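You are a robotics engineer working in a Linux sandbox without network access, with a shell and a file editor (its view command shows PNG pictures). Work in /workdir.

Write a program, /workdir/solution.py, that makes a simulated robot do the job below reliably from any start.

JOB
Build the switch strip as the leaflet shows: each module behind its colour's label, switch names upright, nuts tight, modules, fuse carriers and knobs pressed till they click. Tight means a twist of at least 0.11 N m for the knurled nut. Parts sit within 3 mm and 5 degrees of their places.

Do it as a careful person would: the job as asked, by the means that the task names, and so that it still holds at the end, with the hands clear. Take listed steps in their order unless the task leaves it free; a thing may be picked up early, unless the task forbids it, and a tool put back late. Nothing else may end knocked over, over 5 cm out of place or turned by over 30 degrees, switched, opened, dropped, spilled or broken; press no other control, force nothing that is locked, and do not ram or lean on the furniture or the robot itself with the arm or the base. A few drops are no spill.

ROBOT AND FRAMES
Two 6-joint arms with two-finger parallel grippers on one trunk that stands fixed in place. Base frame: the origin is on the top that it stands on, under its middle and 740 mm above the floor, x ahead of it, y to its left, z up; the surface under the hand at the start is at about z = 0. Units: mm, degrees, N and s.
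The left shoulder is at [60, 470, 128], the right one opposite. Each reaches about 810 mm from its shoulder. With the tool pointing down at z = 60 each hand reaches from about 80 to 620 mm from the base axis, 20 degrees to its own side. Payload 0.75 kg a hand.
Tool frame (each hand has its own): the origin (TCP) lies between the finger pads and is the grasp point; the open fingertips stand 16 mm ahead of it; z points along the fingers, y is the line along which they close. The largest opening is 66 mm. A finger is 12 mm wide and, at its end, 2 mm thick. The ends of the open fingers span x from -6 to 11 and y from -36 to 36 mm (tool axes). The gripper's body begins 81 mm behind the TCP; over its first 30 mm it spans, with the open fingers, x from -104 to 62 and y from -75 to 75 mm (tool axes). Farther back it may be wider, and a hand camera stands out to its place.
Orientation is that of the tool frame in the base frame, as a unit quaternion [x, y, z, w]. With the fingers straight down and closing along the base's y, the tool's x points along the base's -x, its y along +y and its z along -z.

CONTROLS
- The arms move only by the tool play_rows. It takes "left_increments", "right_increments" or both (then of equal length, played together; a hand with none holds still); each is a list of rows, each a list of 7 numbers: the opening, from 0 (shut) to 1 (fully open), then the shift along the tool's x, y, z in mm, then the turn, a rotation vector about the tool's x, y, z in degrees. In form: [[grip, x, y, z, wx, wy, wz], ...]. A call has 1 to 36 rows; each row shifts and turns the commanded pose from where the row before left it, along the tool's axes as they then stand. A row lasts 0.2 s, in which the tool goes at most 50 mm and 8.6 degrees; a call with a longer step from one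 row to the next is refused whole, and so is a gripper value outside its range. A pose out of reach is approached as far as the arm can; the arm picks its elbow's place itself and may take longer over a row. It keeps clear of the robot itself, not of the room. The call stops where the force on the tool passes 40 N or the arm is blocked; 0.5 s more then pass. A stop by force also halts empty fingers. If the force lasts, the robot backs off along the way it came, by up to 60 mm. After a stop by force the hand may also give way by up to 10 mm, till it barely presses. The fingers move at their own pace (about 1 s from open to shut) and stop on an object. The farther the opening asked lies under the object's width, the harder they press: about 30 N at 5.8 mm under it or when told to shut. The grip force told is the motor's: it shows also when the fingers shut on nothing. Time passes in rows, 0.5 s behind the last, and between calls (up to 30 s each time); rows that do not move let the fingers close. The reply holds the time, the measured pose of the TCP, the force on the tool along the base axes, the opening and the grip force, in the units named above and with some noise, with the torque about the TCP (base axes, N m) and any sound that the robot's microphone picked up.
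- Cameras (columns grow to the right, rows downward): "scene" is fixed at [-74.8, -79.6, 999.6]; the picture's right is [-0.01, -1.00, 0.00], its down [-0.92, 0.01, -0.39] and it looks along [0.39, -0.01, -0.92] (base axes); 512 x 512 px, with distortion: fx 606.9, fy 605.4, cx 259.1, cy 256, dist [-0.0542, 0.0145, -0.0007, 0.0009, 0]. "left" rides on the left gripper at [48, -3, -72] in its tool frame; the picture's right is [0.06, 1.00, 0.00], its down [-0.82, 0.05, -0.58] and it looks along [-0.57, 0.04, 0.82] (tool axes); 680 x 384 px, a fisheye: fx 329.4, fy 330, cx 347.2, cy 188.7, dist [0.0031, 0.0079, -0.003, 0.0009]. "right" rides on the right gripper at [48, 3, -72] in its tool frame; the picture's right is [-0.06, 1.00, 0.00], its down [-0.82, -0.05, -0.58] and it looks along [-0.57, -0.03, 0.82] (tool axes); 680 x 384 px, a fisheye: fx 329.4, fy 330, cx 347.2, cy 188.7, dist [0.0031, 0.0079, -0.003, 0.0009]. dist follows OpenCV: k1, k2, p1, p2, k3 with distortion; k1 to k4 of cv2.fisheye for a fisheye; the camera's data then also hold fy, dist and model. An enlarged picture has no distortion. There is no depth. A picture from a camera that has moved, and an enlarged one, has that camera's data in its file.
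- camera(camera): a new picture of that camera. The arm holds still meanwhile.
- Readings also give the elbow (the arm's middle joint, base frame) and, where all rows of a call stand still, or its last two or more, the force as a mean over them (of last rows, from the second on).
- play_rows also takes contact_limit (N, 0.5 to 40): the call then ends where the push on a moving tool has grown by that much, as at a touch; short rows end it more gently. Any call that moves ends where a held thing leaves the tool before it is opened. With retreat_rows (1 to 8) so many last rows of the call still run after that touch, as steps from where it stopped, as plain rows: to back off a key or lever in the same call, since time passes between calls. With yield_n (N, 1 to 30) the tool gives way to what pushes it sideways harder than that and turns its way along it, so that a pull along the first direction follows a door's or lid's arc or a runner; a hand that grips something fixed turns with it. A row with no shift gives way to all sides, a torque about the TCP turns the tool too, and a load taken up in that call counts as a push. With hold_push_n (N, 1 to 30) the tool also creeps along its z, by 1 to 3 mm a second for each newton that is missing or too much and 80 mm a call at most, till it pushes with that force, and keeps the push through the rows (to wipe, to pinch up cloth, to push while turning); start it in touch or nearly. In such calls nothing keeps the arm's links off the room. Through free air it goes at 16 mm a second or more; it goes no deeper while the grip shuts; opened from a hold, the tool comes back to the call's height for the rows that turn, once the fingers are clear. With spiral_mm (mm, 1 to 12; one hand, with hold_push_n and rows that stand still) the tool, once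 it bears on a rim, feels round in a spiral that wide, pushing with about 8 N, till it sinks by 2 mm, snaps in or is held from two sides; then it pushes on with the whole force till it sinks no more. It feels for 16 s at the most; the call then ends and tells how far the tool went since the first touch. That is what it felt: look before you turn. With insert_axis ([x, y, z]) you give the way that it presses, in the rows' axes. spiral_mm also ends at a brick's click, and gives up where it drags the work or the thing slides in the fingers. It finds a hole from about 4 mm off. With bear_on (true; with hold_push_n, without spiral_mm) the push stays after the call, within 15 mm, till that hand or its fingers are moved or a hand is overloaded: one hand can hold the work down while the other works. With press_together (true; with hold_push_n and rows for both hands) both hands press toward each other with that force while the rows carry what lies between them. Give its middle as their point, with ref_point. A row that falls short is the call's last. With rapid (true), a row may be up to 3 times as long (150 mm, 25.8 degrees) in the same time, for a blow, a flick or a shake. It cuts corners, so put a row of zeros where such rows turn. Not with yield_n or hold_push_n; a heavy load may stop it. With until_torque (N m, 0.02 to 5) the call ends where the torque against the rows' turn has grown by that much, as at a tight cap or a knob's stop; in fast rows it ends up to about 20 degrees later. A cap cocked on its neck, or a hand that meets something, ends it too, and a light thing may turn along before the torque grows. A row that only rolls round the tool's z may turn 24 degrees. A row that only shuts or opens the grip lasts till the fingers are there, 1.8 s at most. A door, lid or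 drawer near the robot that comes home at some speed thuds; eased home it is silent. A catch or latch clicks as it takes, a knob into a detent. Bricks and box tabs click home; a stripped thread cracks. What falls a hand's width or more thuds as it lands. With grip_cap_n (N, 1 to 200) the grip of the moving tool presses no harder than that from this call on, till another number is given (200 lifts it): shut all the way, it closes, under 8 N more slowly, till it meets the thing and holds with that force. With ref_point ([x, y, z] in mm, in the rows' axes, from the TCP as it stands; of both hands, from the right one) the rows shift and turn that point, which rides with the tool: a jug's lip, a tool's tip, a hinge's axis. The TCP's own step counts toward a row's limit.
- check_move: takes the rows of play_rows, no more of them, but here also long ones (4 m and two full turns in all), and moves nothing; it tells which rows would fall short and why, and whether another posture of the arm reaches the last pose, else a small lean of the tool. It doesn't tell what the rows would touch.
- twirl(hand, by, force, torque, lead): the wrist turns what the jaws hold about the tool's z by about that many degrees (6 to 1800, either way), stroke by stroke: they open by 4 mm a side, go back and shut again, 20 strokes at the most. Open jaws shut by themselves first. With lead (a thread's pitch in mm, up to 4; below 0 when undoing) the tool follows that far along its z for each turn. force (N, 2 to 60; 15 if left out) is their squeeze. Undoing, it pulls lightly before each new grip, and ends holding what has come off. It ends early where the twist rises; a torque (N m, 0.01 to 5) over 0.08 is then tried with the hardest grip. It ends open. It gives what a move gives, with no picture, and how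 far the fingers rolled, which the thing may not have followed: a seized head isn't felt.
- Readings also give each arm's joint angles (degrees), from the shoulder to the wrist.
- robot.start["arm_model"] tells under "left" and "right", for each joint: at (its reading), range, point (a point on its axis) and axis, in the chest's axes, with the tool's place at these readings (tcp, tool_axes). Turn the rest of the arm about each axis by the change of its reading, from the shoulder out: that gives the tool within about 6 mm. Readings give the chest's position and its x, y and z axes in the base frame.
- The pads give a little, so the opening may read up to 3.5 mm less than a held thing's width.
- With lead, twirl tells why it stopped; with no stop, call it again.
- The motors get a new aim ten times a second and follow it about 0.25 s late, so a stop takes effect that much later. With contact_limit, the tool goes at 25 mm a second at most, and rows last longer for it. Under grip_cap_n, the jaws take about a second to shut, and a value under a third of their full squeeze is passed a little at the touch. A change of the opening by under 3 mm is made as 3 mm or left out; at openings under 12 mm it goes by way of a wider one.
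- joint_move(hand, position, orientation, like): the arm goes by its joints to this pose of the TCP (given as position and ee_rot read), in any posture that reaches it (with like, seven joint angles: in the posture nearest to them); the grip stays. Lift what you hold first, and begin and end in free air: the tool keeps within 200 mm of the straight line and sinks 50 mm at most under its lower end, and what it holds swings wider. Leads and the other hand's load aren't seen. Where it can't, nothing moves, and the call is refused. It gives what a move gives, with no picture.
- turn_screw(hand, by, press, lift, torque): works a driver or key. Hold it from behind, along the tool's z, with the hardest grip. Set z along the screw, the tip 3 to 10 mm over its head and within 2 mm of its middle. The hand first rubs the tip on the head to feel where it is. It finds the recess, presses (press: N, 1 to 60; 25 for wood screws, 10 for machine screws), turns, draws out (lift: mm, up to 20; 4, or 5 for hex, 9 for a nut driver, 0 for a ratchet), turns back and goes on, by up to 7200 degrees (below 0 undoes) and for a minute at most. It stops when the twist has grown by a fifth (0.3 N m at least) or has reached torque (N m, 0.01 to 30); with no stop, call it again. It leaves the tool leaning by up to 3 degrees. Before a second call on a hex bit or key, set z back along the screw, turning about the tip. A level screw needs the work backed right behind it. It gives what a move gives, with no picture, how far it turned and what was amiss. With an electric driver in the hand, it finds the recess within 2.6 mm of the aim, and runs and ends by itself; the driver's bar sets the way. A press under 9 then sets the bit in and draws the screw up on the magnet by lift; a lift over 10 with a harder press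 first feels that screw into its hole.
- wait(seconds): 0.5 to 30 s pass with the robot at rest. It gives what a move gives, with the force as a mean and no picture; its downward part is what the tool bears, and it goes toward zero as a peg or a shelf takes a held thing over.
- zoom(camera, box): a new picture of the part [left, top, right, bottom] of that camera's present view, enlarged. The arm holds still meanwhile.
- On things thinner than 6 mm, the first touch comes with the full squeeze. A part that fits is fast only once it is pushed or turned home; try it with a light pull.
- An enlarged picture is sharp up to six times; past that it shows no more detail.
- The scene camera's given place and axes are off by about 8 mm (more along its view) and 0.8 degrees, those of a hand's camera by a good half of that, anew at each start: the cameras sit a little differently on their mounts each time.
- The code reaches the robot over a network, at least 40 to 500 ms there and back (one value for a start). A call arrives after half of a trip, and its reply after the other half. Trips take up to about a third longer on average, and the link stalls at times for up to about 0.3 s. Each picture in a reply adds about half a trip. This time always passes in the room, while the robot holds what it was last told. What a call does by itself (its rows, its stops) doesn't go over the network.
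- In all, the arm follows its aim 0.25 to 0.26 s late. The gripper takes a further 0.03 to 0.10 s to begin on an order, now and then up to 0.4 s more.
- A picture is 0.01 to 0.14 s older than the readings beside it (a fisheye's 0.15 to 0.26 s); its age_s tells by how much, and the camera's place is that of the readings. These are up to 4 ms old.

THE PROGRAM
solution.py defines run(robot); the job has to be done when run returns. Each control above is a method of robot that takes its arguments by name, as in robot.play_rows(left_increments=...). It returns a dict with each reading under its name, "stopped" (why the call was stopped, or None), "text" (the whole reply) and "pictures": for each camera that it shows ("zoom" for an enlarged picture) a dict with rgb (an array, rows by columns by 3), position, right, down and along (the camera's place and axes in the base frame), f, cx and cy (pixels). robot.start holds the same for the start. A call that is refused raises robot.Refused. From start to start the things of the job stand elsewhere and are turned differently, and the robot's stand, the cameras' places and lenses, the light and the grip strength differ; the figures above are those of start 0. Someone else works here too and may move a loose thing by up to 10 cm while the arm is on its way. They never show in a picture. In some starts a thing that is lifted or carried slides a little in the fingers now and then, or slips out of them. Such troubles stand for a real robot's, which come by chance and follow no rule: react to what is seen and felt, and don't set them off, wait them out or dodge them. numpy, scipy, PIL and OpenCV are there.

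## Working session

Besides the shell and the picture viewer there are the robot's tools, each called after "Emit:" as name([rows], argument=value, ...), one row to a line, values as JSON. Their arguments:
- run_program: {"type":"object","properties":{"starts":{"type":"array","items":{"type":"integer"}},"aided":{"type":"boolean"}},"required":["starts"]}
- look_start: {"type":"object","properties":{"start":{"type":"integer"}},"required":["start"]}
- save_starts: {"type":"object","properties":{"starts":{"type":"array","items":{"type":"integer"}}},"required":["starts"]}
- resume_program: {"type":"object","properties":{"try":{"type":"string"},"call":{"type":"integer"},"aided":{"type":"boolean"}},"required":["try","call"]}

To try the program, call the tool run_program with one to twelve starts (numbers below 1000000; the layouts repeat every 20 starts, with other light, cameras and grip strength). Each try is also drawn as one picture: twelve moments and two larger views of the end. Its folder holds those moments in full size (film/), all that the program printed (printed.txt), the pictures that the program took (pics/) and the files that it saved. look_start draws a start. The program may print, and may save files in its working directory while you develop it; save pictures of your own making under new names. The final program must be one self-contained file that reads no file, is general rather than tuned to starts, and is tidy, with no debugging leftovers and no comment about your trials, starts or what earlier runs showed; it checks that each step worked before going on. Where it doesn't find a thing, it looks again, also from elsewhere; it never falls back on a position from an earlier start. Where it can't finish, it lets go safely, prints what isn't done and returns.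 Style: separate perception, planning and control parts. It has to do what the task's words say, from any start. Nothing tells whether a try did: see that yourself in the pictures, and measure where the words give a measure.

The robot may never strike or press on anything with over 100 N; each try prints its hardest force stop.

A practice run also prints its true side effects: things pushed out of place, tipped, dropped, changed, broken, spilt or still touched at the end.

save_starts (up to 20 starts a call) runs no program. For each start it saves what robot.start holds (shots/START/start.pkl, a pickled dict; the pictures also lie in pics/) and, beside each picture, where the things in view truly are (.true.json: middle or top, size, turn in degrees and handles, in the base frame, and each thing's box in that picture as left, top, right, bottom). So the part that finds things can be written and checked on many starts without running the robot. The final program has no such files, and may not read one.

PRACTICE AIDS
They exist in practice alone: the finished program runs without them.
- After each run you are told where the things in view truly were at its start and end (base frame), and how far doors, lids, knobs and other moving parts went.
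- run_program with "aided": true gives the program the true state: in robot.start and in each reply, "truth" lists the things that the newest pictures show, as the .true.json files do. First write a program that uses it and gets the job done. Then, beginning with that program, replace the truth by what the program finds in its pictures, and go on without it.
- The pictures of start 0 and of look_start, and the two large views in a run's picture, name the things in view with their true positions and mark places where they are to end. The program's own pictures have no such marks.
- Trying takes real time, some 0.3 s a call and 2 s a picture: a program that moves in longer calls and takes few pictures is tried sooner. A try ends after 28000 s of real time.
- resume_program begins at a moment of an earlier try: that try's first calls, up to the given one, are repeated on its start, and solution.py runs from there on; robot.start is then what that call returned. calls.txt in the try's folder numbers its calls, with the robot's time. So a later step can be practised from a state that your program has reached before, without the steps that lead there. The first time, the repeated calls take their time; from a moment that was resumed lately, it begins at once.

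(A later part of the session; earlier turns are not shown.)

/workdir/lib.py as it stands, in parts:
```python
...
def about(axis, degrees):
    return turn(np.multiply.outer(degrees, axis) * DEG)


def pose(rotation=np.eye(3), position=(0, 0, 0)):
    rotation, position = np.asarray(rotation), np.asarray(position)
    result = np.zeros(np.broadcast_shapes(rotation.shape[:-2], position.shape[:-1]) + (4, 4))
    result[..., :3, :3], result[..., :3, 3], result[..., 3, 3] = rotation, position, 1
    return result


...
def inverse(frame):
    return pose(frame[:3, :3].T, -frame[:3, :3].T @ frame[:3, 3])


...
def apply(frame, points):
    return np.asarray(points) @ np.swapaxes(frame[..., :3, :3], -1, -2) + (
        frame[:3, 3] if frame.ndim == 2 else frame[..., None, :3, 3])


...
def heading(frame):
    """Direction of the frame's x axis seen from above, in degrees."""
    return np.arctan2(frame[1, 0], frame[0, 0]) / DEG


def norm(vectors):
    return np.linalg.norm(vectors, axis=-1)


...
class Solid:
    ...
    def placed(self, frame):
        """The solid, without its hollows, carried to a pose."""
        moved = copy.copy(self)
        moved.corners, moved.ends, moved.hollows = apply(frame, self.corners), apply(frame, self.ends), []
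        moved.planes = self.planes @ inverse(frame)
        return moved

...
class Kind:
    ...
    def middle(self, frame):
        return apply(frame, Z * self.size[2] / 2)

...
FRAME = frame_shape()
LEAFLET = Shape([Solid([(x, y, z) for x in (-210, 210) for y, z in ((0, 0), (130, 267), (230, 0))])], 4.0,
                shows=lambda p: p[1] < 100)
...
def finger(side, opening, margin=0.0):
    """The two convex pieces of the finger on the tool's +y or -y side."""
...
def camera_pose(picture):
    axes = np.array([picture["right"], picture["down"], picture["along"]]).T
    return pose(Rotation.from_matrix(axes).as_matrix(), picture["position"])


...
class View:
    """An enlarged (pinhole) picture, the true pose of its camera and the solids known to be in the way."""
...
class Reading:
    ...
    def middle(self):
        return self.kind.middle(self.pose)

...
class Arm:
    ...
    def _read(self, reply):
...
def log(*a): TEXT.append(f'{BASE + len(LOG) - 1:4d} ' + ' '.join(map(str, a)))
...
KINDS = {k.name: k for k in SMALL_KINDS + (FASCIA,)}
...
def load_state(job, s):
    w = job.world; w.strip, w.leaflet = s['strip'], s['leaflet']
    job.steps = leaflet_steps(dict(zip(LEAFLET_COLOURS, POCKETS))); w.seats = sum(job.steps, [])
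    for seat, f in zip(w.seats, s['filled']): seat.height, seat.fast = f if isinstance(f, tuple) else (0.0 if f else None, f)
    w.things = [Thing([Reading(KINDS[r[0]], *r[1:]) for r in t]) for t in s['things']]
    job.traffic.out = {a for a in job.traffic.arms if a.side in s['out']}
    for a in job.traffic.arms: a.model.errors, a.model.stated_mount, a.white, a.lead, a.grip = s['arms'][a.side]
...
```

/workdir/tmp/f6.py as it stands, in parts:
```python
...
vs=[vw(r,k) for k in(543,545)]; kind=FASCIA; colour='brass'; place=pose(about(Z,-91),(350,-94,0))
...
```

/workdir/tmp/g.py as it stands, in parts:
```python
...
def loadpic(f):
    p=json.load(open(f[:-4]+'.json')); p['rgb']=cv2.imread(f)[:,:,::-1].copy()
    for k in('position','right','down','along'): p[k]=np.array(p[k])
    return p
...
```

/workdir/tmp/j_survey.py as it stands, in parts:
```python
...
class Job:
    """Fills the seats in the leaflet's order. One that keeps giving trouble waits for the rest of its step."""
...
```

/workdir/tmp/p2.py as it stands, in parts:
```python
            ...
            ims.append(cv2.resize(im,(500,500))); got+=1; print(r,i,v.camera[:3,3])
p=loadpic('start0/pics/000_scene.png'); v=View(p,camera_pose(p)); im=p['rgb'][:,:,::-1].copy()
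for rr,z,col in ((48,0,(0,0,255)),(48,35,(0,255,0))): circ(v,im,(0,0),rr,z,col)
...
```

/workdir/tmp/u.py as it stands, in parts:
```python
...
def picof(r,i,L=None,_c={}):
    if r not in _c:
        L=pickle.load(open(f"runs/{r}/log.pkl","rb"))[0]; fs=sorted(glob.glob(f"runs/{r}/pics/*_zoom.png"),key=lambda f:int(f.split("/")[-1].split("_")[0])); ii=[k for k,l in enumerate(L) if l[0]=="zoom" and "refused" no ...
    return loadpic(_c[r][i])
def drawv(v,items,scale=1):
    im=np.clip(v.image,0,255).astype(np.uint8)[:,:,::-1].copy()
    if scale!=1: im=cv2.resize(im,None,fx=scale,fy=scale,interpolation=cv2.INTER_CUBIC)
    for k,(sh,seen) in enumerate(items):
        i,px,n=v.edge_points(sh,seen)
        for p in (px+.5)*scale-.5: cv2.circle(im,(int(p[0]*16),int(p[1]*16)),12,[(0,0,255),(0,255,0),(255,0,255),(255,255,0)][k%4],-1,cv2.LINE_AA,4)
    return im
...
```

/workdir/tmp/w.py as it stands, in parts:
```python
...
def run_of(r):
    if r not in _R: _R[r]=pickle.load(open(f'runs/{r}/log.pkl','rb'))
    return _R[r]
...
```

Emit:
run_program(starts=[244,228,226,233,238,239,241,232], aided=true)

```text
start 244: the program ran to its end; ended at 185 s after 53 calls; force stops 0; side effects: none; picture: runs/067_start244/film.png
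truly, at the start (base frame, mm): brass fascia middle [368.0, -152.0, 7.0], turned -90.0 degrees; red switch module middle [328.0, -454.0, 20.0], turned -116.0 degrees; yellow switch module middle [290.0, 80.0, 20.0], turned -52.0 degrees; blue switch module middle [211.0, 111.0, 20.0], turned -99.0 degrees; green switch module middle [188.0, 9.0, 20.0], turned -102.0 degrees; white pilot lamp middle [81.0, -310.0, 12.0], turned 49.0 degrees; orange fuse holder middle [353.0, 265.0, 12.0], turned 87.0 degrees; brown fuse holder middle [221.0, -426.0, 12.0], turned 9.0 degrees; black dimmer module middle [338.0, -373.0, 30.0], turned -115.0 degrees; teal dimmer module middle [389.0, 163.0, 30.0], turned -74.0 degrees; orange fuse carrier middle [215.0, -335.0, 14.0], turned -66.0 degrees; brown fuse carrier middle [113.0, -154.0, 6.0], turned 82.0 degrees; knurled nut middle [230.0, -44.0, 5.0], turned -68.0 degrees; knurled nut middle [201.0, -196.0, 5.0], turned -97.0 degrees; dimmer knob middle [252.0, -192.0, 9.0], turned -138.0 degrees; dimmer knob middle [163.0, -106.0, 9.0], turned 128.0 degrees
truly, at the end (base frame, mm): brass fascia middle [368.0, -152.0, 7.0], turned -90.0 degrees; red switch module middle [328.0, -454.0, 20.0], turned -116.0 degrees; yellow switch module middle [290.0, 80.0, 20.0], turned -52.0 degrees; blue switch module middle [211.0, 111.0, 20.0], turned -99.0 degrees; green switch module middle [188.0, 9.0, 20.0], turned -102.0 degrees; white pilot lamp middle [81.0, -310.0, 12.0], turned 49.0 degrees; orange fuse holder middle [353.0, 265.0, 12.0], turned 87.0 degrees; brown fuse holder middle [221.0, -426.0, 12.0], turned 9.0 degrees; black dimmer module middle [338.0, -373.0, 30.0], turned -115.0 degrees; teal dimmer module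 middle [389.0, 163.0, 30.0], turned -74.0 degrees; orange fuse carrier middle [215.0, -335.0, 14.0], turned -66.0 degrees; brown fuse carrier middle [113.0, -154.0, 6.0], turned 82.0 degrees; knurled nut middle [230.0, -44.0, 5.0], turned -68.0 degrees; knurled nut middle [201.0, -196.0, 5.0], turned -97.0 degrees; dimmer knob middle [252.0, -192.0, 9.0], turned -138.0 degrees; dimmer knob middle [163.0, -106.0, 9.0], turned 128.0 degrees
Not done: red switch at -84 mm, yellow switch at -56 mm, blue switch at +56 mm, green switch at +84 mm, white pilot lamp at +0 mm, orange fuse holder at -28 mm, brown fuse holder at +28 mm, black dimmer at -130 mm, teal dimmer at +130 mm, brass fascia at +0 mm, orange fuse carrier at -28 mm, brown fuse carrier at +28 mm, steel nut at -130 mm, steel nut at +130 mm, brass knob at -130 mm, brass knob at +130 mm
cpu 63

start 228: the program ran to its end; ended at 159 s after 53 calls; force stops 0; side effects: none; picture: runs/067_start228/film.png
truly, at the start (base frame, mm): brass fascia middle [412.0, -386.0, 7.0], turned -88.0 degrees; red switch module middle [232.0, -458.0, 20.0], turned -66.0 degrees; yellow switch module middle [373.0, -16.0, 12.0], turned 108.0 degrees; blue switch module middle [168.0, 110.0, 20.0], turned -120.0 degrees; green switch module middle [308.0, 81.0, 12.0], turned 22.0 degrees; white pilot lamp middle [99.0, -236.0, 12.0], turned -136.0 degrees; orange fuse holder middle [400.0, 148.0, 12.0], turned -17.0 degrees; brown fuse holder middle [83.0, -155.0, 12.0], turned -177.0 degrees; black dimmer module middle [187.0, -364.0, 30.0], turned -74.0 degrees; teal dimmer module middle [272.0, 166.0, 30.0], turned -65.0 degrees; orange fuse carrier middle [240.0, -351.0, 14.0], turned -93.0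 degrees; brown fuse carrier middle [215.0, -229.0, 14.0], turned -65.0 degrees; knurled nut middle [353.0, -91.0, 5.0], turned -78.0 degrees; knurled nut middle [197.0, -88.0, 5.0], turned -66.0 degrees; dimmer knob middle [361.0, -168.0, 9.0], turned 179.0 degrees; dimmer knob middle [210.0, -180.0, 9.0], turned -92.0 degrees
truly, at the end (base frame, mm): brass fascia middle [412.0, -386.0, 7.0], turned -88.0 degrees; red switch module middle [232.0, -458.0, 20.0], turned -66.0 degrees; yellow switch module middle [373.0, -16.0, 12.0], turned 108.0 degrees; blue switch module middle [168.0, 110.0, 20.0], turned -120.0 degrees; green switch module middle [308.0, 81.0, 12.0], turned 22.0 degrees; white pilot lamp middle [99.0, -236.0, 12.0], turned -136.0 degrees; orange fuse holder middle [400.0, 148.0, 12.0], turned -17.0 degrees; brown fuse holder middle [83.0, -155.0, 12.0], turned -177.0 degrees; black dimmer module middle [187.0, -364.0, 30.0], turned -74.0 degrees; teal dimmer module middle [272.0, 166.0, 30.0], turned -65.0 degrees; orange fuse carrier middle [240.0, -351.0, 14.0], turned -93.0 degrees; brown fuse carrier middle [215.0, -229.0, 14.0], turned -65.0 degrees; knurled nut middle [353.0, -91.0, 5.0], turned -78.0 degrees; knurled nut middle [197.0, -88.0, 5.0], turned -66.0 degrees; dimmer knob middle [361.0, -168.0, 9.0], turned 179.0 degrees; dimmer knob middle [210.0, -180.0, 9.0], turned -92.0 degrees
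Not done: red switch at -84 mm, yellow switch at -56 mm, blue switch at +56 mm, green switch at +84 mm, white pilot lamp at +0 mm, orange fuse holder at -28 mm, brown fuse holder at +28 mm, black dimmer at -130 mm, teal dimmer at +130 mm, brass fascia at +0 mm, orange fuse carrier at -28 mm, brown fuse carrier at +28 mm, steel nut at -130 mm, steel nut at +130 mm, brass knob at -130 mm, brass knob at +130 mm
cpu 57

start 226: the program ran to its end; ended at 179 s after 53 calls; force stops 0; side effects: none; picture: runs/067_start226/film.png
truly, at the start (base frame, mm): brass fascia middle [419.0, -285.0, 7.0], turned 96.0 degrees; red switch module middle [249.0, -363.0, 20.0], turned -118.0 degrees; yellow switch module middle [276.0, 205.0, 20.0], turned -100.0 degrees; blue switch module middle [333.0, 294.0, 20.0], turned -99.0 degrees; green switch module middle [184.0, 144.0, 12.0], turned 162.0 degrees; white pilot lamp middle [116.0, -85.0, 12.0], turned 58.0 degrees; orange fuse holder middle [74.0, 105.0, 12.0], turned 135.0 degrees; brown fuse holder middle [318.0, -300.0, 12.0], turned -89.0 degrees; black dimmer module middle [146.0, -278.0, 30.0], turned -57.0 degrees; teal dimmer module middle [390.0, 135.0, 30.0], turned -124.0 degrees; orange fuse carrier middle [226.0, -260.0, 14.0], turned -91.0 degrees; brown fuse carrier middle [179.0, -101.0, 14.0], turned -124.0 degrees; knurled nut middle [237.0, 18.0, 5.0], turned -92.0 degrees; knurled nut middle [185.0, -34.0, 5.0], turned -57.0 degrees; dimmer knob middle [223.0, -110.0, 9.0], turned -92.0 degrees; dimmer knob middle [177.0, 50.0, 9.0], turned -87.0 degrees
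truly, at the end (base frame, mm): brass fascia middle [419.0, -285.0, 7.0], turned 96.0 degrees; red switch module middle [249.0, -363.0, 20.0], turned -118.0 degrees; yellow switch module middle [276.0, 205.0, 20.0], turned -100.0 degrees; blue switch module middle [333.0, 294.0, 20.0], turned -99.0 degrees; green switch module middle [184.0, 144.0, 12.0], turned 162.0 degrees; white pilot lamp middle [116.0, -85.0, 12.0], turned 58.0 degrees; orange fuse holder middle [74.0, 105.0, 12.0], turned 135.0 degrees; brown fuse holder middle [318.0, -300.0, 12.0], turned -89.0 degrees; black dimmer module middle [146.0, -278.0, 30.0], turned -57.0 degrees; teal dimmer module middle [390.0, 135.0, 30.0], turned -124.0 degrees; orange fuse carrier middle [226.0, -260.0, 14.0], turned -91.0 degrees; brown fuse carrier middle [179.0, -101.0, 14.0], turned -124.0 degrees; knurled nut middle [237.0, 18.0, 5.0], turned -92.0 degrees; knurled nut middle [185.0, -34.0, 5.0], turned -57.0 degrees; dimmer knob middle [223.0, -110.0, 9.0], turned -92.0 degrees; dimmer knob middle [177.0, 50.0, 9.0], turned -87.0 degrees
Not done: red switch at -84 mm, yellow switch at -56 mm, blue switch at +56 mm, green switch at +84 mm, white pilot lamp at +0 mm, orange fuse holder at -28 mm, brown fuse holder at +28 mm, black dimmer at -130 mm, teal dimmer at +130 mm, brass fascia at +0 mm, orange fuse carrier at -28 mm, brown fuse carrier at +28 mm, steel nut at -130 mm, steel nut at +130 mm, brass knob at -130 mm, brass knob at +130 mm
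cpu 56

start 233: the program ran to its end; ended at 159 s after 53 calls; force stops 0; side effects: none; picture: runs/067_start233/film.png
truly, at the start (base frame, mm): brass fascia middle [410.0, -136.0, 7.0], turned -92.0 degrees; red switch module middle [343.0, -414.0, 20.0], turned -118.0 degrees; yellow switch module middle [345.0, 104.0, 12.0], turned -118.0 degrees; blue switch module middle [150.0, 178.0, 20.0], turned -115.0 degrees; green switch module middle [245.0, 84.0, 20.0], turned -107.0 degrees; white pilot lamp middle [120.0, -190.0, 12.0], turned -152.0 degrees; orange fuse holder middle [441.0, 152.0, 12.0], turned 57.0 degrees; brown fuse holder middle [379.0, -340.0, 12.0], turned -18.0 degrees; black dimmer module middle [232.0, -303.0, 30.0], turned -118.0 degrees; teal dimmer module middle [342.0, 174.0, 12.0], turned -164.0 degrees; orange fuse carrier middle [202.0, -218.0, 6.0], turned -38.0 degrees; brown fuse carrier middle [194.0, -88.0, 14.0], turned -106.0 degrees; knurled nut middle [225.0, -135.0, 5.0], turned -103.0 degrees; knurled nut middle [262.0, -90.0, 5.0], turned -108.0 degrees; dimmer knob middle [305.0, -215.0, 9.0], turned -85.0 degrees; dimmer knob middle [274.0, -138.0, 9.0], turned -69.0 degrees
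truly, at the end (base frame, mm): brass fascia middle [410.0, -136.0, 7.0], turned -92.0 degrees; red switch module middle [343.0, -414.0, 20.0], turned -118.0 degrees; yellow switch module middle [345.0, 104.0, 12.0], turned -118.0 degrees; blue switch module middle [150.0, 178.0, 20.0], turned -115.0 degrees; green switch module middle [245.0, 84.0, 20.0], turned -107.0 degrees; white pilot lamp middle [120.0, -190.0, 12.0], turned -152.0 degrees; orange fuse holder middle [441.0, 152.0, 12.0], turned 57.0 degrees; brown fuse holder middle [379.0, -340.0, 12.0], turned -18.0 degrees; black dimmer module middle [232.0, -303.0, 30.0], turned -118.0 degrees; teal dimmer module middle [342.0, 174.0, 12.0], turned -164.0 degrees; orange fuse carrier middle [202.0, -218.0, 6.0], turned -38.0 degrees; brown fuse carrier middle [194.0, -88.0, 14.0], turned -106.0 degrees; knurled nut middle [225.0, -135.0, 5.0], turned -103.0 degrees; knurled nut middle [262.0, -90.0, 5.0], turned -108.0 degrees; dimmer knob middle [305.0, -215.0, 9.0], turned -85.0 degrees; dimmer knob middle [274.0, -138.0, 9.0], turned -69.0 degrees
Not done: red switch at -84 mm, yellow switch at -56 mm, blue switch at +56 mm, green switch at +84 mm, white pilot lamp at +0 mm, orange fuse holder at -28 mm, brown fuse holder at +28 mm, black dimmer at -130 mm, teal dimmer at +130 mm, brass fascia at +0 mm, orange fuse carrier at -28 mm, brown fuse carrier at +28 mm, steel nut at -130 mm, steel nut at +130 mm, brass knob at -130 mm, brass knob at +130 mm
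cpu 59

start 238: the program ran to its end; ended at 166 s after 53 calls; force stops 0; side effects: none; picture: runs/067_start238/film.png
truly, at the start (base frame, mm): brass fascia middle [443.0, 32.0, 7.0], turned 93.0 degrees; red switch module middle [410.0, -403.0, 20.0], turned -55.0 degrees; yellow switch module middle [333.0, 61.0, 20.0], turned -97.0 degrees; blue switch module middle [209.0, 92.0, 20.0], turned -99.0 degrees; green switch module middle [254.0, 16.0, 12.0], turned -158.0 degrees; white pilot lamp middle [495.0, -493.0, 12.0], turned -159.0 degrees; orange fuse holder middle [73.0, -82.0, 12.0], turned 152.0 degrees; brown fuse holder middle [503.0, -400.0, 12.0], turned -81.0 degrees; black dimmer module middle [273.0, -406.0, 30.0], turned -76.0 degrees; teal dimmer module middle [326.0, 172.0, 12.0], turned 66.0 degrees; orange fuse carrier middle [343.0, -382.0, 6.0], turned -83.0 degrees; brown fuse carrier middle [239.0, -263.0, 14.0], turned -81.0 degrees; knurled nut middle [225.0, -96.0, 5.0], turned -92.0 degrees; knurled nut middle [310.0, -84.0, 5.0], turned -98.0 degrees; dimmer knob middle [290.0, -185.0, 9.0], turned -118.0 degrees; dimmer knob middle [237.0, -205.0, 9.0], turned 67.0 degrees
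truly, at the end (base frame, mm): brass fascia middle [443.0, 32.0, 7.0], turned 93.0 degrees; red switch module middle [410.0, -403.0, 20.0], turned -55.0 degrees; yellow switch module middle [333.0, 61.0, 20.0], turned -97.0 degrees; blue switch module middle [209.0, 92.0, 20.0], turned -99.0 degrees; green switch module middle [254.0, 16.0, 12.0], turned -158.0 degrees; white pilot lamp middle [495.0, -493.0, 12.0], turned -159.0 degrees; orange fuse holder middle [73.0, -82.0, 12.0], turned 152.0 degrees; brown fuse holder middle [503.0, -400.0, 12.0], turned -81.0 degrees; black dimmer module middle [273.0, -406.0, 30.0], turned -76.0 degrees; teal dimmer module middle [326.0, 172.0, 12.0], turned 66.0 degrees; orange fuse carrier middle [343.0, -382.0, 6.0], turned -83.0 degrees; brown fuse carrier middle [239.0, -263.0, 14.0], turned -81.0 degrees; knurled nut middle [225.0, -96.0, 5.0], turned -92.0 degrees; knurled nut middle [310.0, -84.0, 5.0], turned -98.0 degrees; dimmer knob middle [290.0, -185.0, 9.0], turned -118.0 degrees; dimmer knob middle [237.0, -205.0, 9.0], turned 67.0 degrees
Not done: red switch at -84 mm, yellow switch at -56 mm, blue switch at +56 mm, green switch at +84 mm, white pilot lamp at +0 mm, orange fuse holder at -28 mm, brown fuse holder at +28 mm, black dimmer at -130 mm, teal dimmer at +130 mm, brass fascia at +0 mm, orange fuse carrier at -28 mm, brown fuse carrier at +28 mm, steel nut at -130 mm, steel nut at +130 mm, brass knob at -130 mm, brass knob at +130 mm
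cpu 59

start 239: the program ran to its end; ended at 171 s after 53 calls; force stops 0; side effects: none; picture: runs/067_start239/film.png
truly, at the start (base frame, mm): brass fascia middle [449.0, -168.0, 7.0], turned -75.0 degrees; red switch module middle [300.0, -403.0, 12.0], turned -107.0 degrees; yellow switch module middle [243.0, 109.0, 20.0], turned -99.0 degrees; blue switch module middle [313.0, 188.0, 20.0], turned -123.0 degrees; green switch module middle [219.0, -65.0, 20.0], turned -58.0 degrees; white pilot lamp middle [398.0, -422.0, 12.0], turned -173.0 degrees; orange fuse holder middle [502.0, 221.0, 12.0], turned -45.0 degrees; brown fuse holder middle [317.0, -272.0, 12.0], turned 177.0 degrees; black dimmer module middle [193.0, -355.0, 12.0], turned 136.0 degrees; teal dimmer module middle [420.0, 127.0, 30.0], turned -79.0 degrees; orange fuse carrier middle [221.0, -248.0, 14.0], turned -78.0 degrees; brown fuse carrier middle [288.0, -200.0, 14.0], turned -88.0 degrees; knurled nut middle [273.0, 25.0, 5.0], turned -73.0 degrees; knurled nut middle [282.0, -53.0, 5.0], turned -117.0 degrees; dimmer knob middle [287.0, -130.0, 9.0], turned -171.0 degrees; dimmer knob middle [173.0, -158.0, 9.0], turned 34.0 degrees
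truly, at the end (base frame, mm): brass fascia middle [449.0, -168.0, 7.0], turned -75.0 degrees; red switch module middle [300.0, -403.0, 12.0], turned -107.0 degrees; yellow switch module middle [243.0, 109.0, 20.0], turned -99.0 degrees; blue switch module middle [313.0, 188.0, 20.0], turned -123.0 degrees; green switch module middle [219.0, -65.0, 20.0], turned -58.0 degrees; white pilot lamp middle [398.0, -422.0, 12.0], turned -173.0 degrees; orange fuse holder middle [502.0, 221.0, 12.0], turned -45.0 degrees; brown fuse holder middle [317.0, -272.0, 12.0], turned 177.0 degrees; black dimmer module middle [193.0, -355.0, 12.0], turned 136.0 degrees; teal dimmer module middle [420.0, 127.0, 30.0], turned -79.0 degrees; orange fuse carrier middle [221.0, -248.0, 14.0], turned -78.0 degrees; brown fuse carrier middle [288.0, -200.0, 14.0], turned -88.0 degrees; knurled nut middle [273.0, 25.0, 5.0], turned -73.0 degrees; knurled nut middle [282.0, -53.0, 5.0], turned -117.0 degrees; dimmer knob middle [287.0, -130.0, 9.0], turned -171.0 degrees; dimmer knob middle [173.0, -158.0, 9.0], turned 34.0 degrees
Not done: red switch at -84 mm, yellow switch at -56 mm, blue switch at +56 mm, green switch at +84 mm, white pilot lamp at +0 mm, orange fuse holder at -28 mm, brown fuse holder at +28 mm, black dimmer at -130 mm, teal dimmer at +130 mm, brass fascia at +0 mm, orange fuse carrier at -28 mm, brown fuse carrier at +28 mm, steel nut at -130 mm, steel nut at +130 mm, brass knob at -130 mm, brass knob at +130 mm
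cpu 59

start 241: the program ran to its end; ended at 163 s after 53 calls; force stops 0; side effects: none; picture: runs/067_start241/film.png
truly, at the start (base frame, mm): brass fascia middle [454.0, -6.0, 7.0], turned 88.0 degrees; red switch module middle [443.0, -294.0, 12.0], turned -180.0 degrees; yellow switch module middle [344.0, 149.0, 20.0], turned -112.0 degrees; blue switch module middle [160.0, 182.0, 20.0], turned -109.0 degrees; green switch module middle [284.0, 61.0, 12.0], turned -41.0 degrees; white pilot lamp middle [200.0, -383.0, 12.0], turned -92.0 degrees; orange fuse holder middle [103.0, -179.0, 12.0], turned -99.0 degrees; brown fuse holder middle [318.0, -395.0, 12.0], turned -57.0 degrees; black dimmer module middle [259.0, -317.0, 30.0], turned -101.0 degrees; teal dimmer module middle [268.0, 133.0, 30.0], turned -122.0 degrees; orange fuse carrier middle [324.0, -304.0, 14.0], turned -77.0 degrees; brown fuse carrier middle [190.0, -163.0, 6.0], turned 62.0 degrees; knurled nut middle [257.0, -11.0, 5.0], turned 112.0 degrees; knurled nut middle [272.0, -76.0, 5.0], turned -92.0 degrees; dimmer knob middle [281.0, -143.0, 9.0], turned -66.0 degrees; dimmer knob middle [195.0, -27.0, 9.0], turned -61.0 degrees
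truly, at the end (base frame, mm): brass fascia middle [454.0, -6.0, 7.0], turned 88.0 degrees; red switch module middle [443.0, -294.0, 12.0], turned -180.0 degrees; yellow switch module middle [344.0, 149.0, 20.0], turned -112.0 degrees; blue switch module middle [160.0, 182.0, 20.0], turned -109.0 degrees; green switch module middle [284.0, 61.0, 12.0], turned -41.0 degrees; white pilot lamp middle [200.0, -383.0, 12.0], turned -92.0 degrees; orange fuse holder middle [103.0, -179.0, 12.0], turned -99.0 degrees; brown fuse holder middle [318.0, -395.0, 12.0], turned -57.0 degrees; black dimmer module middle [259.0, -317.0, 30.0], turned -101.0 degrees; teal dimmer module middle [268.0, 133.0, 30.0], turned -122.0 degrees; orange fuse carrier middle [324.0, -304.0, 14.0], turned -77.0 degrees; brown fuse carrier middle [190.0, -163.0, 6.0], turned 62.0 degrees; knurled nut middle [257.0, -11.0, 5.0], turned 112.0 degrees; knurled nut middle [272.0, -76.0, 5.0], turned -92.0 degrees; dimmer knob middle [281.0, -143.0, 9.0], turned -66.0 degrees; dimmer knob middle [195.0, -27.0, 9.0], turned -61.0 degrees
Not done: red switch at -84 mm, yellow switch at -56 mm, blue switch at +56 mm, green switch at +84 mm, white pilot lamp at +0 mm, orange fuse holder at -28 mm, brown fuse holder at +28 mm, black dimmer at -130 mm, teal dimmer at +130 mm, brass fascia at +0 mm, orange fuse carrier at -28 mm, brown fuse carrier at +28 mm, steel nut at -130 mm, steel nut at +130 mm, brass knob at -130 mm, brass knob at +130 mm
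cpu 58

start 232: the program ran to its end; ended at 162 s after 53 calls; force stops 0; side effects: none; picture: runs/067_start232/film.png
truly, at the start (base frame, mm): brass fascia middle [448.0, 63.0, 7.0], turned -85.0 degrees; red switch module middle [325.0, -261.0, 20.0], turned -81.0 degrees; yellow switch module middle [237.0, 225.0, 20.0], turned -78.0 degrees; blue switch module middle [268.0, 333.0, 20.0], turned -94.0 degrees; green switch module middle [199.0, 143.0, 20.0], turned -68.0 degrees; white pilot lamp middle [184.0, -50.0, 12.0], turned -33.0 degrees; orange fuse holder middle [107.0, 49.0, 12.0], turned 141.0 degrees; brown fuse holder middle [496.0, -410.0, 12.0], turned 108.0 degrees; black dimmer module middle [125.0, -282.0, 12.0], turned 162.0 degrees; teal dimmer module middle [403.0, 312.0, 12.0], turned 75.0 degrees; orange fuse carrier middle [327.0, -196.0, 14.0], turned -106.0 degrees; brown fuse carrier middle [240.0, -99.0, 14.0], turned -89.0 degrees; knurled nut middle [213.0, 68.0, 5.0], turned -57.0 degrees; knurled nut middle [256.0, 21.0, 5.0], turned -130.0 degrees; dimmer knob middle [276.0, -52.0, 9.0], turned -82.0 degrees; dimmer knob middle [302.0, 39.0, 9.0], turned -92.0 degrees
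truly, at the end (base frame, mm): brass fascia middle [448.0, 63.0, 7.0], turned -85.0 degrees; red switch module middle [325.0, -261.0, 20.0], turned -81.0 degrees; yellow switch module middle [237.0, 225.0, 20.0], turned -78.0 degrees; blue switch module middle [268.0, 333.0, 20.0], turned -94.0 degrees; green switch module middle [199.0, 143.0, 20.0], turned -68.0 degrees; white pilot lamp middle [184.0, -50.0, 12.0], turned -33.0 degrees; orange fuse holder middle [107.0, 49.0, 12.0], turned 141.0 degrees; brown fuse holder middle [496.0, -410.0, 12.0], turned 108.0 degrees; black dimmer module middle [125.0, -282.0, 12.0], turned 162.0 degrees; teal dimmer module middle [403.0, 312.0, 12.0], turned 75.0 degrees; orange fuse carrier middle [327.0, -196.0, 14.0], turned -106.0 degrees; brown fuse carrier middle [240.0, -99.0, 14.0], turned -89.0 degrees; knurled nut middle [213.0, 68.0, 5.0], turned -57.0 degrees; knurled nut middle [256.0, 21.0, 5.0], turned -130.0 degrees; dimmer knob middle [276.0, -52.0, 9.0], turned -82.0 degrees; dimmer knob middle [302.0, 39.0, 9.0], turned -92.0 degrees
Not done: red switch at -84 mm, yellow switch at -56 mm, blue switch at +56 mm, green switch at +84 mm, white pilot lamp at +0 mm, orange fuse holder at -28 mm, brown fuse holder at +28 mm, black dimmer at -130 mm, teal dimmer at +130 mm, brass fascia at +0 mm, orange fuse carrier at -28 mm, brown fuse carrier at +28 mm, steel nut at -130 mm, steel nut at +130 mm, brass knob at -130 mm, brass knob at +130 mm
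cpu 57
```

```bash
cd /workdir && cat > tmp/lf1.py <<'E'
from tmp.w import *
import sys
ims=[]
for r in sys.argv[1:]:
    L,N=run_of(r); zs=[k for k,l in enumerate(L) if l[0]=='zoom']
    s=[n[3] for n in N if n[1]=='state'][0]
    print(r,[n[2:] for n in N if n[1]=='leaflet'],s['leaflet'][:2,3],heading(s['leaflet']),s['strip'][:3,3])
    for t in s['things']:
        m=KINDS[t[0][0]].middle(t[0][1])
        if m[0]>400: print('   ',t[0][0],m,'%.2f'%t[0][2],{k:round(v) for k,v in t[0][3].items()})
    class R: start=L[0][2]
    job=Job(R); load_state(job,s)
    for i in zs[-10:-8]+zs[-5:-3]:
        arm=[a for a in job.traffic.arms if a.side==L[i][1]['camera']][0]
        arm._read([l[2] for l in L[:i+1] if l[0]=='play_rows'][-1])
        v=View(picof(r,i),arm.camera,[p.placed(arm.tool) for q in(-1,1) for p in finger(q,arm.opening,1.0)])
        im=drawv(v,[(LEAFLET,inverse(v.camera)@s['leaflet'])]); ims.append(cv2.resize(im,(400,int(400*im.shape[0]/im.shape[1]))))
    p=picof(r,zs[-1]); v=View(p,camera_pose(p)); print(p['rgb'].shape,p['f'],p['cx'],p['cy'])
    cv2.imwrite(f'tmp/scene_{r}.png',drawv(v,[(LEAFLET,inverse(v.camera)@s['leaflet']),(FRAME,inverse(v.camera)@s['strip'])],1.5))
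H=max(i.shape[0] for i in ims)
ims=[np.pad(i,((0,H-i.shape[0]),(0,0),(0,0))) for i in ims]
cv2.imwrite('tmp/lf.png',np.vstack([np.hstack(ims[k:k+4]) for k in range(0,len(ims),4)]))
E
python3 -m tmp.lf1 067_start244 067_start228
```

```text
067_start244 [(0.9752271863918843, 149)] [421.5 -93.4] -82.34023592166386 [ 296.2 -147.5   -0. ]
    knob [404.1 -58.6  13.4] 0.67 {'brass': 44}
    pilot lamp [ 545.9 -312.5   11.8] 0.60 {'white': 127}
    switch [ 477.  -318.    19.8] 0.67 {'red': 74, 'yellow': 74, 'blue': 74, 'green': 74}
    switch [ 500.8 -318.2   11.9] 0.50 {'red': 32, 'yellow': 64, 'blue': 32, 'green': 32}
    fuse holder [ 584.3 -342.7   19.8] 0.66 {'orange': 51, 'brown': 51}
    fuse holder [ 577.9 -393.8   19.8] 0.56 {'orange': 47, 'brown': 47}
    knob [ 676.2 -381.8   13.5] 0.68 {'brass': 46}
    knob [ 664.7 -283.2   13.4] 0.77 {'brass': 43}
    nut [ 536.3 -365.3   11.2] 0.45 {'steel': 37}
    nut [ 598.6 -371.8   11.2] 0.55 {'steel': 29}
    nut [ 584.3 -311.6   11.2] 0.46 {'steel': 27}
    nut [ 505.7 -373.1   11.2] 0.71 {'steel': 52}
    nut [ 512.7 -424.9   11.2] 0.62 {'steel': 42}
    nut [ 501.8 -341.4   11.2] 0.72 {'steel': 33}
(512, 512, 3) 558.1 259.5 255.6
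067_start228 [(0.9500145968568798, 154)] [519.4 -52.8] -98.89036823478608 [ 302.9 -150.     0. ]
    fascia [ 414.5 -385.3    7. ] 0.99 {'brass': 292}
    fuse holder [404.1 146.9  11.9] 0.79 {'orange': 231, 'brown': 207}
(512, 512, 3) 629.7 258.9 255.6
```

View /workdir/tmp/lf.png

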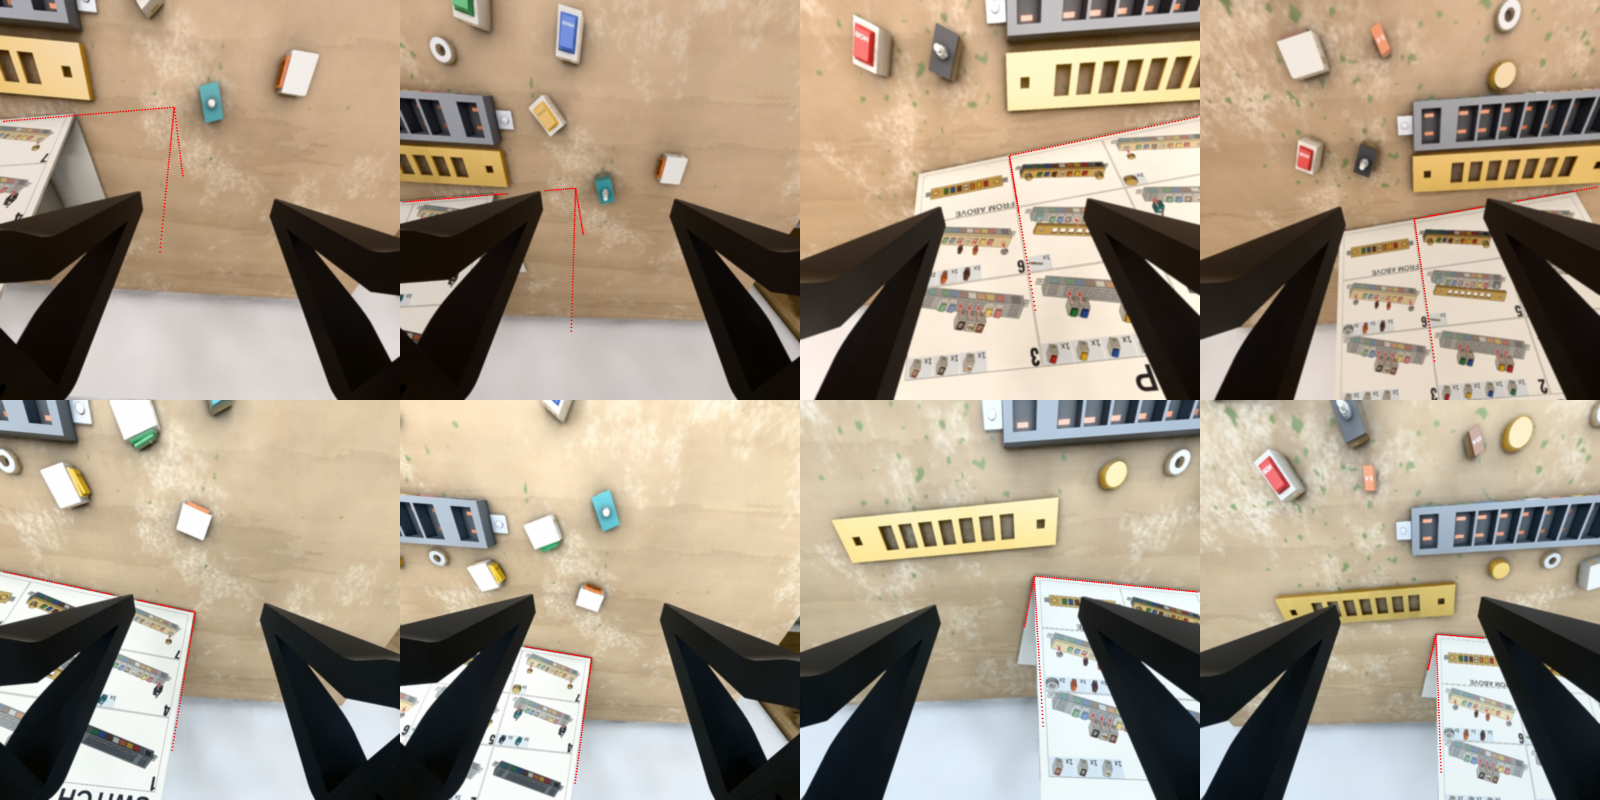

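View /workdir/tmp/scene_067_start244.png

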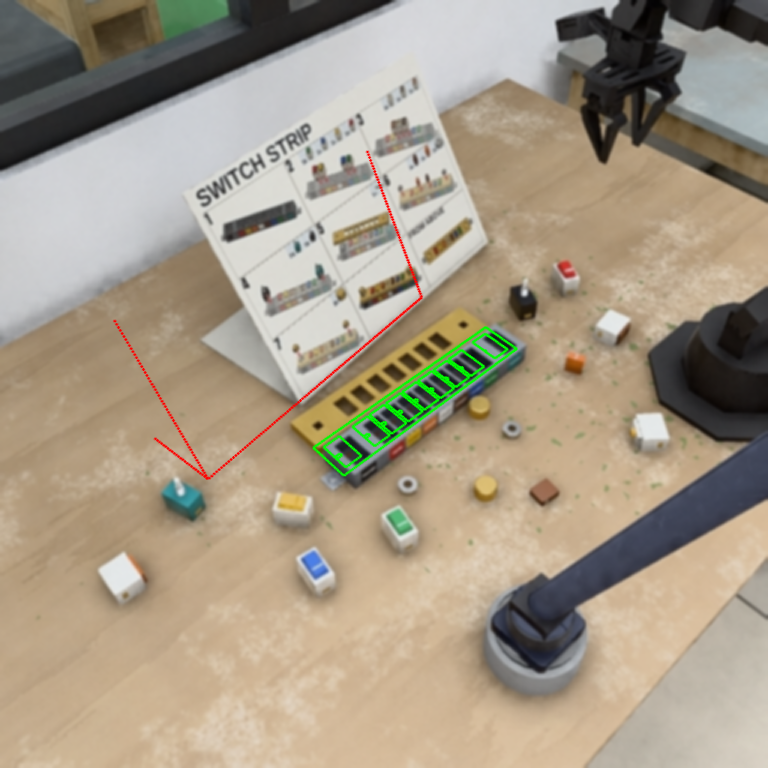

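```bash
cd /workdir && cat > tmp/lf2.py <<'E'
"""cache far views of all logged surveys"""
from tmp.w import *
import tmp.w as W
out={}
for d in sorted(glob.glob('runs/*/log.pkl')):
    r=d.split('/')[1]
    if int(r[:3])<29: continue
    try: L,N=run_of(r)
    except Exception: continue
    lf=[n for n in N if n[1]=='leaflet']; st=[n for n in N if n[1]=='state']
    if not lf or not st or st[0][3]['leaflet'] is None or r=='065_start228': W._R.clear(); continue
    s=st[0][3]; zs=[k for k,l in enumerate(L) if l[0]=='zoom' and k<=lf[0][0]]
    class R: start=L[0][2]
    job=Job(R); load_state(job,s); vs=[]
    for i in zs[-9:-5]+zs[-4:]:
        arm=[a for a in job.traffic.arms if a.side==L[i][1]['camera']][0]
        arm._read([l[2] for l in L[:i+1] if l[0]=='play_rows'][-1])
        vs.append((picof(r,i),arm.camera,arm.tool,arm.opening,arm.white))
    pickle.dump((s,vs),open(f'tmp/far/{r}.pkl','wb')); W._R.clear()
    print(r,[ (v[2][:2,3].round()) for v in vs[::4]],end='; ') if r.endswith('0') else None
E
mkdir -p tmp/far && python3 -m tmp.lf2; ls tmp/far | wc -l; nproc
cat > tmp/lf3.py <<'E'
"""did the leaflet move during a run? correlation of its upper face between early frames and the last"""
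from tmp.u import *
import sys
REL={0:(164,13,-86.8),1:(188,-11,-87.1),2:(201,-68,-88.9),3:(220,50,-88.7),4:(145,-82,-82.4),5:(220,20,-71.7),6:(207,0,-91.3),7:(223,85,-95.6),8:(212,104,-98.3),9:(225,41,-74.3),10:(220,24,-84.7),11:(210,113,-90.7),12:(178,41,-89.2),13:(171,-112,-79.7),14:(187,96,-90.9),15:(204,101,-101.4),16:(202,-36,-91.2),17:(181,-62,-100),18:(196,84,-81),19:(216,-70,-83.8)}
STRIP={k:(350,-100) for k in(0,1,2,3,11,13,15,19)}|{k:(300,-150) for k in(4,5,7,8)}|{6:(300,-50),16:(300,-50),9:(300,-100),10:(300,-100),14:(300,-100),12:(350,0),17:(300,50),18:(350,-150)}
res=[]
for pre in sys.argv[1:]:
  for d in sorted(glob.glob(f'runs/{pre}_start*')):
    k=int(d.split('start')[1])%20; fs=sorted(glob.glob(d+'/film/*.png'))
    p=loadpic(d+'/pics/000_scene.png'); P=pose(about(Z,REL[k][2]),(REL[k][0]+STRIP[k][0],REL[k][1]+STRIP[k][1],0))
    pts=apply(inverse(camera_pose(p))@P,[(x,130*t,267*t) for x,t in((-170,.15),(170,.15),(170,.9),(-170,.9))])
    ims=[cv2.GaussianBlur(cv2.imread(f,0).astype(np.float32),(0,0),.8) for f in fs]
    sc=ims[0].shape[1]/p['rgb'].shape[1]
    px=(p['f']*pts[:,:2]/pts[:,2:]+(p['cx'],p['cy']))*sc
    m=np.zeros(ims[0].shape,np.uint8); cv2.fillConvexPoly(m,px.round().astype(np.int32),1)
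    best=(9,0)
    for im in ims[:4]:
        mm=(m>0)&(cv2.blur(im,(15,15))>120)&(cv2.blur(ims[-1],(15,15))>120)
        if mm.sum()<1500: continue
        g=cv2.goodFeaturesToTrack(im,60,.05,4,mask=mm.astype(np.uint8))
        q,st,_=cv2.calcOpticalFlowPyrLK(im.astype(np.uint8),ims[-1].astype(np.uint8),g,None,winSize=(11,11),maxLevel=1)
        res_=np.median(norm((q-g)[:,0]))*pts[:,2].mean()/p['f']/sc
        best=(res_,mm.sum()); break
    res.append('%s:%.1f'%(d[5:].replace('_start','/'),best[0]))
print('  '.join(res))
E
python3 -m tmp.lf3 045 047 051 052 053 065 066
```

```text
0
2
045/101:40.6  045/102:0.1  045/104:1.7  045/105:0.4  045/106:1.9  045/107:0.0  047/100:23.3  047/103:60.3  047/108:0.1  047/109:0.3  047/112:0.1  047/116:8.6  047/117:0.4  047/119:109.9  051/110:1.0  051/111:115.2  051/113:18.5  051/114:0.3  051/115:0.1  051/118:0.4  051/128:0.5  051/132:0.2  052/200:0.7  052/201:0.1  052/202:60.0  052/203:0.6  052/204:23.0  052/205:0.4  052/206:120.9  052/207:0.1  052/208:118.6  052/209:0.4  052/210:0.4  052/211:0.2  053/212:0.4  053/213:56.6  053/214:26.7  053/215:0.3  053/216:20.5  053/217:0.1  053/218:0.0  053/219:52.2  053/220:0.9  053/221:0.2  053/222:9.2  053/223:89.1  065/224:0.4  065/225:0.0  065/226:0.2  065/227:0.1  065/228:0.1  065/229:0.6  065/230:97.0  065/231:0.2  065/232:36.7  065/233:30.9  065/234:28.8  065/235:0.1  066/236:18.8  066/237:0.1  066/238:69.1  066/239:0.1  066/240:0.4  066/241:0.4  066/242:27.0  066/243:0.2  066/244:58.7  066/245:0.1  066/246:0.1  066/247:70.6Traceback (most recent call last):
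  File "<frozen runpy>", line 203, in _run_module_as_main
  File "<frozen runpy>", line 88, in _run_code
  File "/workdir/tmp/lf2.py", line 18, in <module>
    vs.append((picof(r,i),arm.camera,arm.tool,arm.opening,arm.white))
               ~~~~~^^^^^
  File "/workdir/tmp/u.py", line 17, in picof
    return loadpic(_c[r][i])
                   ~~~~~^^^
KeyError: 33
```

```bash
cd /workdir && sed -i 's/best=(res_,mm.sum()); break/best=min(best,(res_,mm.sum()))/; s/best=(9,0)/best=(999,0)/; s/ims\[:4\]/ims[:5]/; s/maxLevel=1/maxLevel=0/' tmp/lf3.py && python3 -m tmp.lf3 045 047 051 052 053 065 066 | tr -s ' ' '\n' | awk -F: '$2>1.0' | tr '\n' ' '; echo; sed -i "s/or r=='065_start228'/or r=='065_start228' or len(glob.glob(f'runs\/{r}\/pics\/*_zoom.png'))<20/" tmp/lf2.py && python3 -m tmp.lf2; ls tmp/far | wc -l
```

```text
045/104:1.6 052/204:6.8 053/216:4.1 066/244:26.1 066/247:1.6 
047_start100 [array([336., -17.]), array([429., 163.])]; 051_start110 [array([301., -13.]), array([429., 163.])]; 053_start220 [array([343., -12.]), array([429., 160.])]; 065_start230 [array([432., 163.]), array([ 428., -309.])]; 53
```

```bash
cd /workdir && python3 - <<'E'
import cv2,glob,numpy as np
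rows=[]
for r in ['052_start204','053_start216','045_start104','066_start247']:
    fs=sorted(glob.glob(f'runs/{r}/film/*.png'))
    ims=[cv2.resize(cv2.imread(f),(380,380)) for f in fs]
    rows.append(np.hstack([ims[0],ims[1],ims[-1],cv2.absdiff(ims[1],ims[-1])*2]))
cv2.imwrite('tmp/lf.png',np.vstack(rows))
E
python3 - <<'E'
import pickle
L,N=pickle.load(open('/workdir/runs/047_start100/log.pkl','rb'))
print([(k,l[1]['camera'][0]) for k,l in enumerate(L[:70]) if l[0]=='zoom'],[n[0] for n in N if n[1]=='leaflet'])
for k,l in enumerate(L[:60]):
    if l[0]=='zoom': print(k,l[2][l[1]['camera']+'_position'] if l[1]['camera']+'_position' in l[2] else L[k-1][2][l[1]['camera']+'_position'],end=' ')
E
```

```text
[(3, 'r'), (5, 'r'), (7, 'r'), (9, 'r'), (11, 'r'), (14, 'r'), (16, 'r'), (18, 'r'), (20, 'r'), (22, 'r'), (24, 'r'), (26, 'r'), (29, 'l'), (31, 'l'), (33, 'l'), (35, 'l'), (38, 'l'), (40, 'l'), (42, 'l'), (44, 'l'), (46, 'l'), (48, 'l'), (50, 'l'), (53, 'r'), (55, 'r'), (64, 'r')] [50]
3 [290.7, -80.2, 268.6] 5 [314.7, -165.2, 197.0] 7 [325.0, -159.0, 150.4] 9 [341.2, -169.7, 142.1] 11 [354.4, -129.9, 160.2] 14 [340.5, -185.5, 142.3] 16 [304.0, -225.7, 151.4] 18 [230.1, -160.7, 133.3] 20 [433.2, -297.9, 258.2] 22 [311.6, -299.2, 260.6] 24 [186.9, -296.5, 261.7] 26 [60.0, -298.6, 259.9] 29 [321.7, 0.8, 182.2] 31 [320.6, 1.5, 143.2] 33 [339.6, -0.3, 132.9] 35 [322.0, -8.0, 134.7] 38 [327.8, 19.5, 137.6] 40 [320.9, 36.3, 144.6] 42 [256.8, -13.6, 131.8] 44 [424.8, 176.7, 262.4] 46 [302.3, 173.1, 262.5] 48 [182.9, 172.1, 261.3] 50 [67.1, 173.4, 261.1] 53 [446.4, -328.2, 107.6] 55 [428.7, -339.3, 78.1] 
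```

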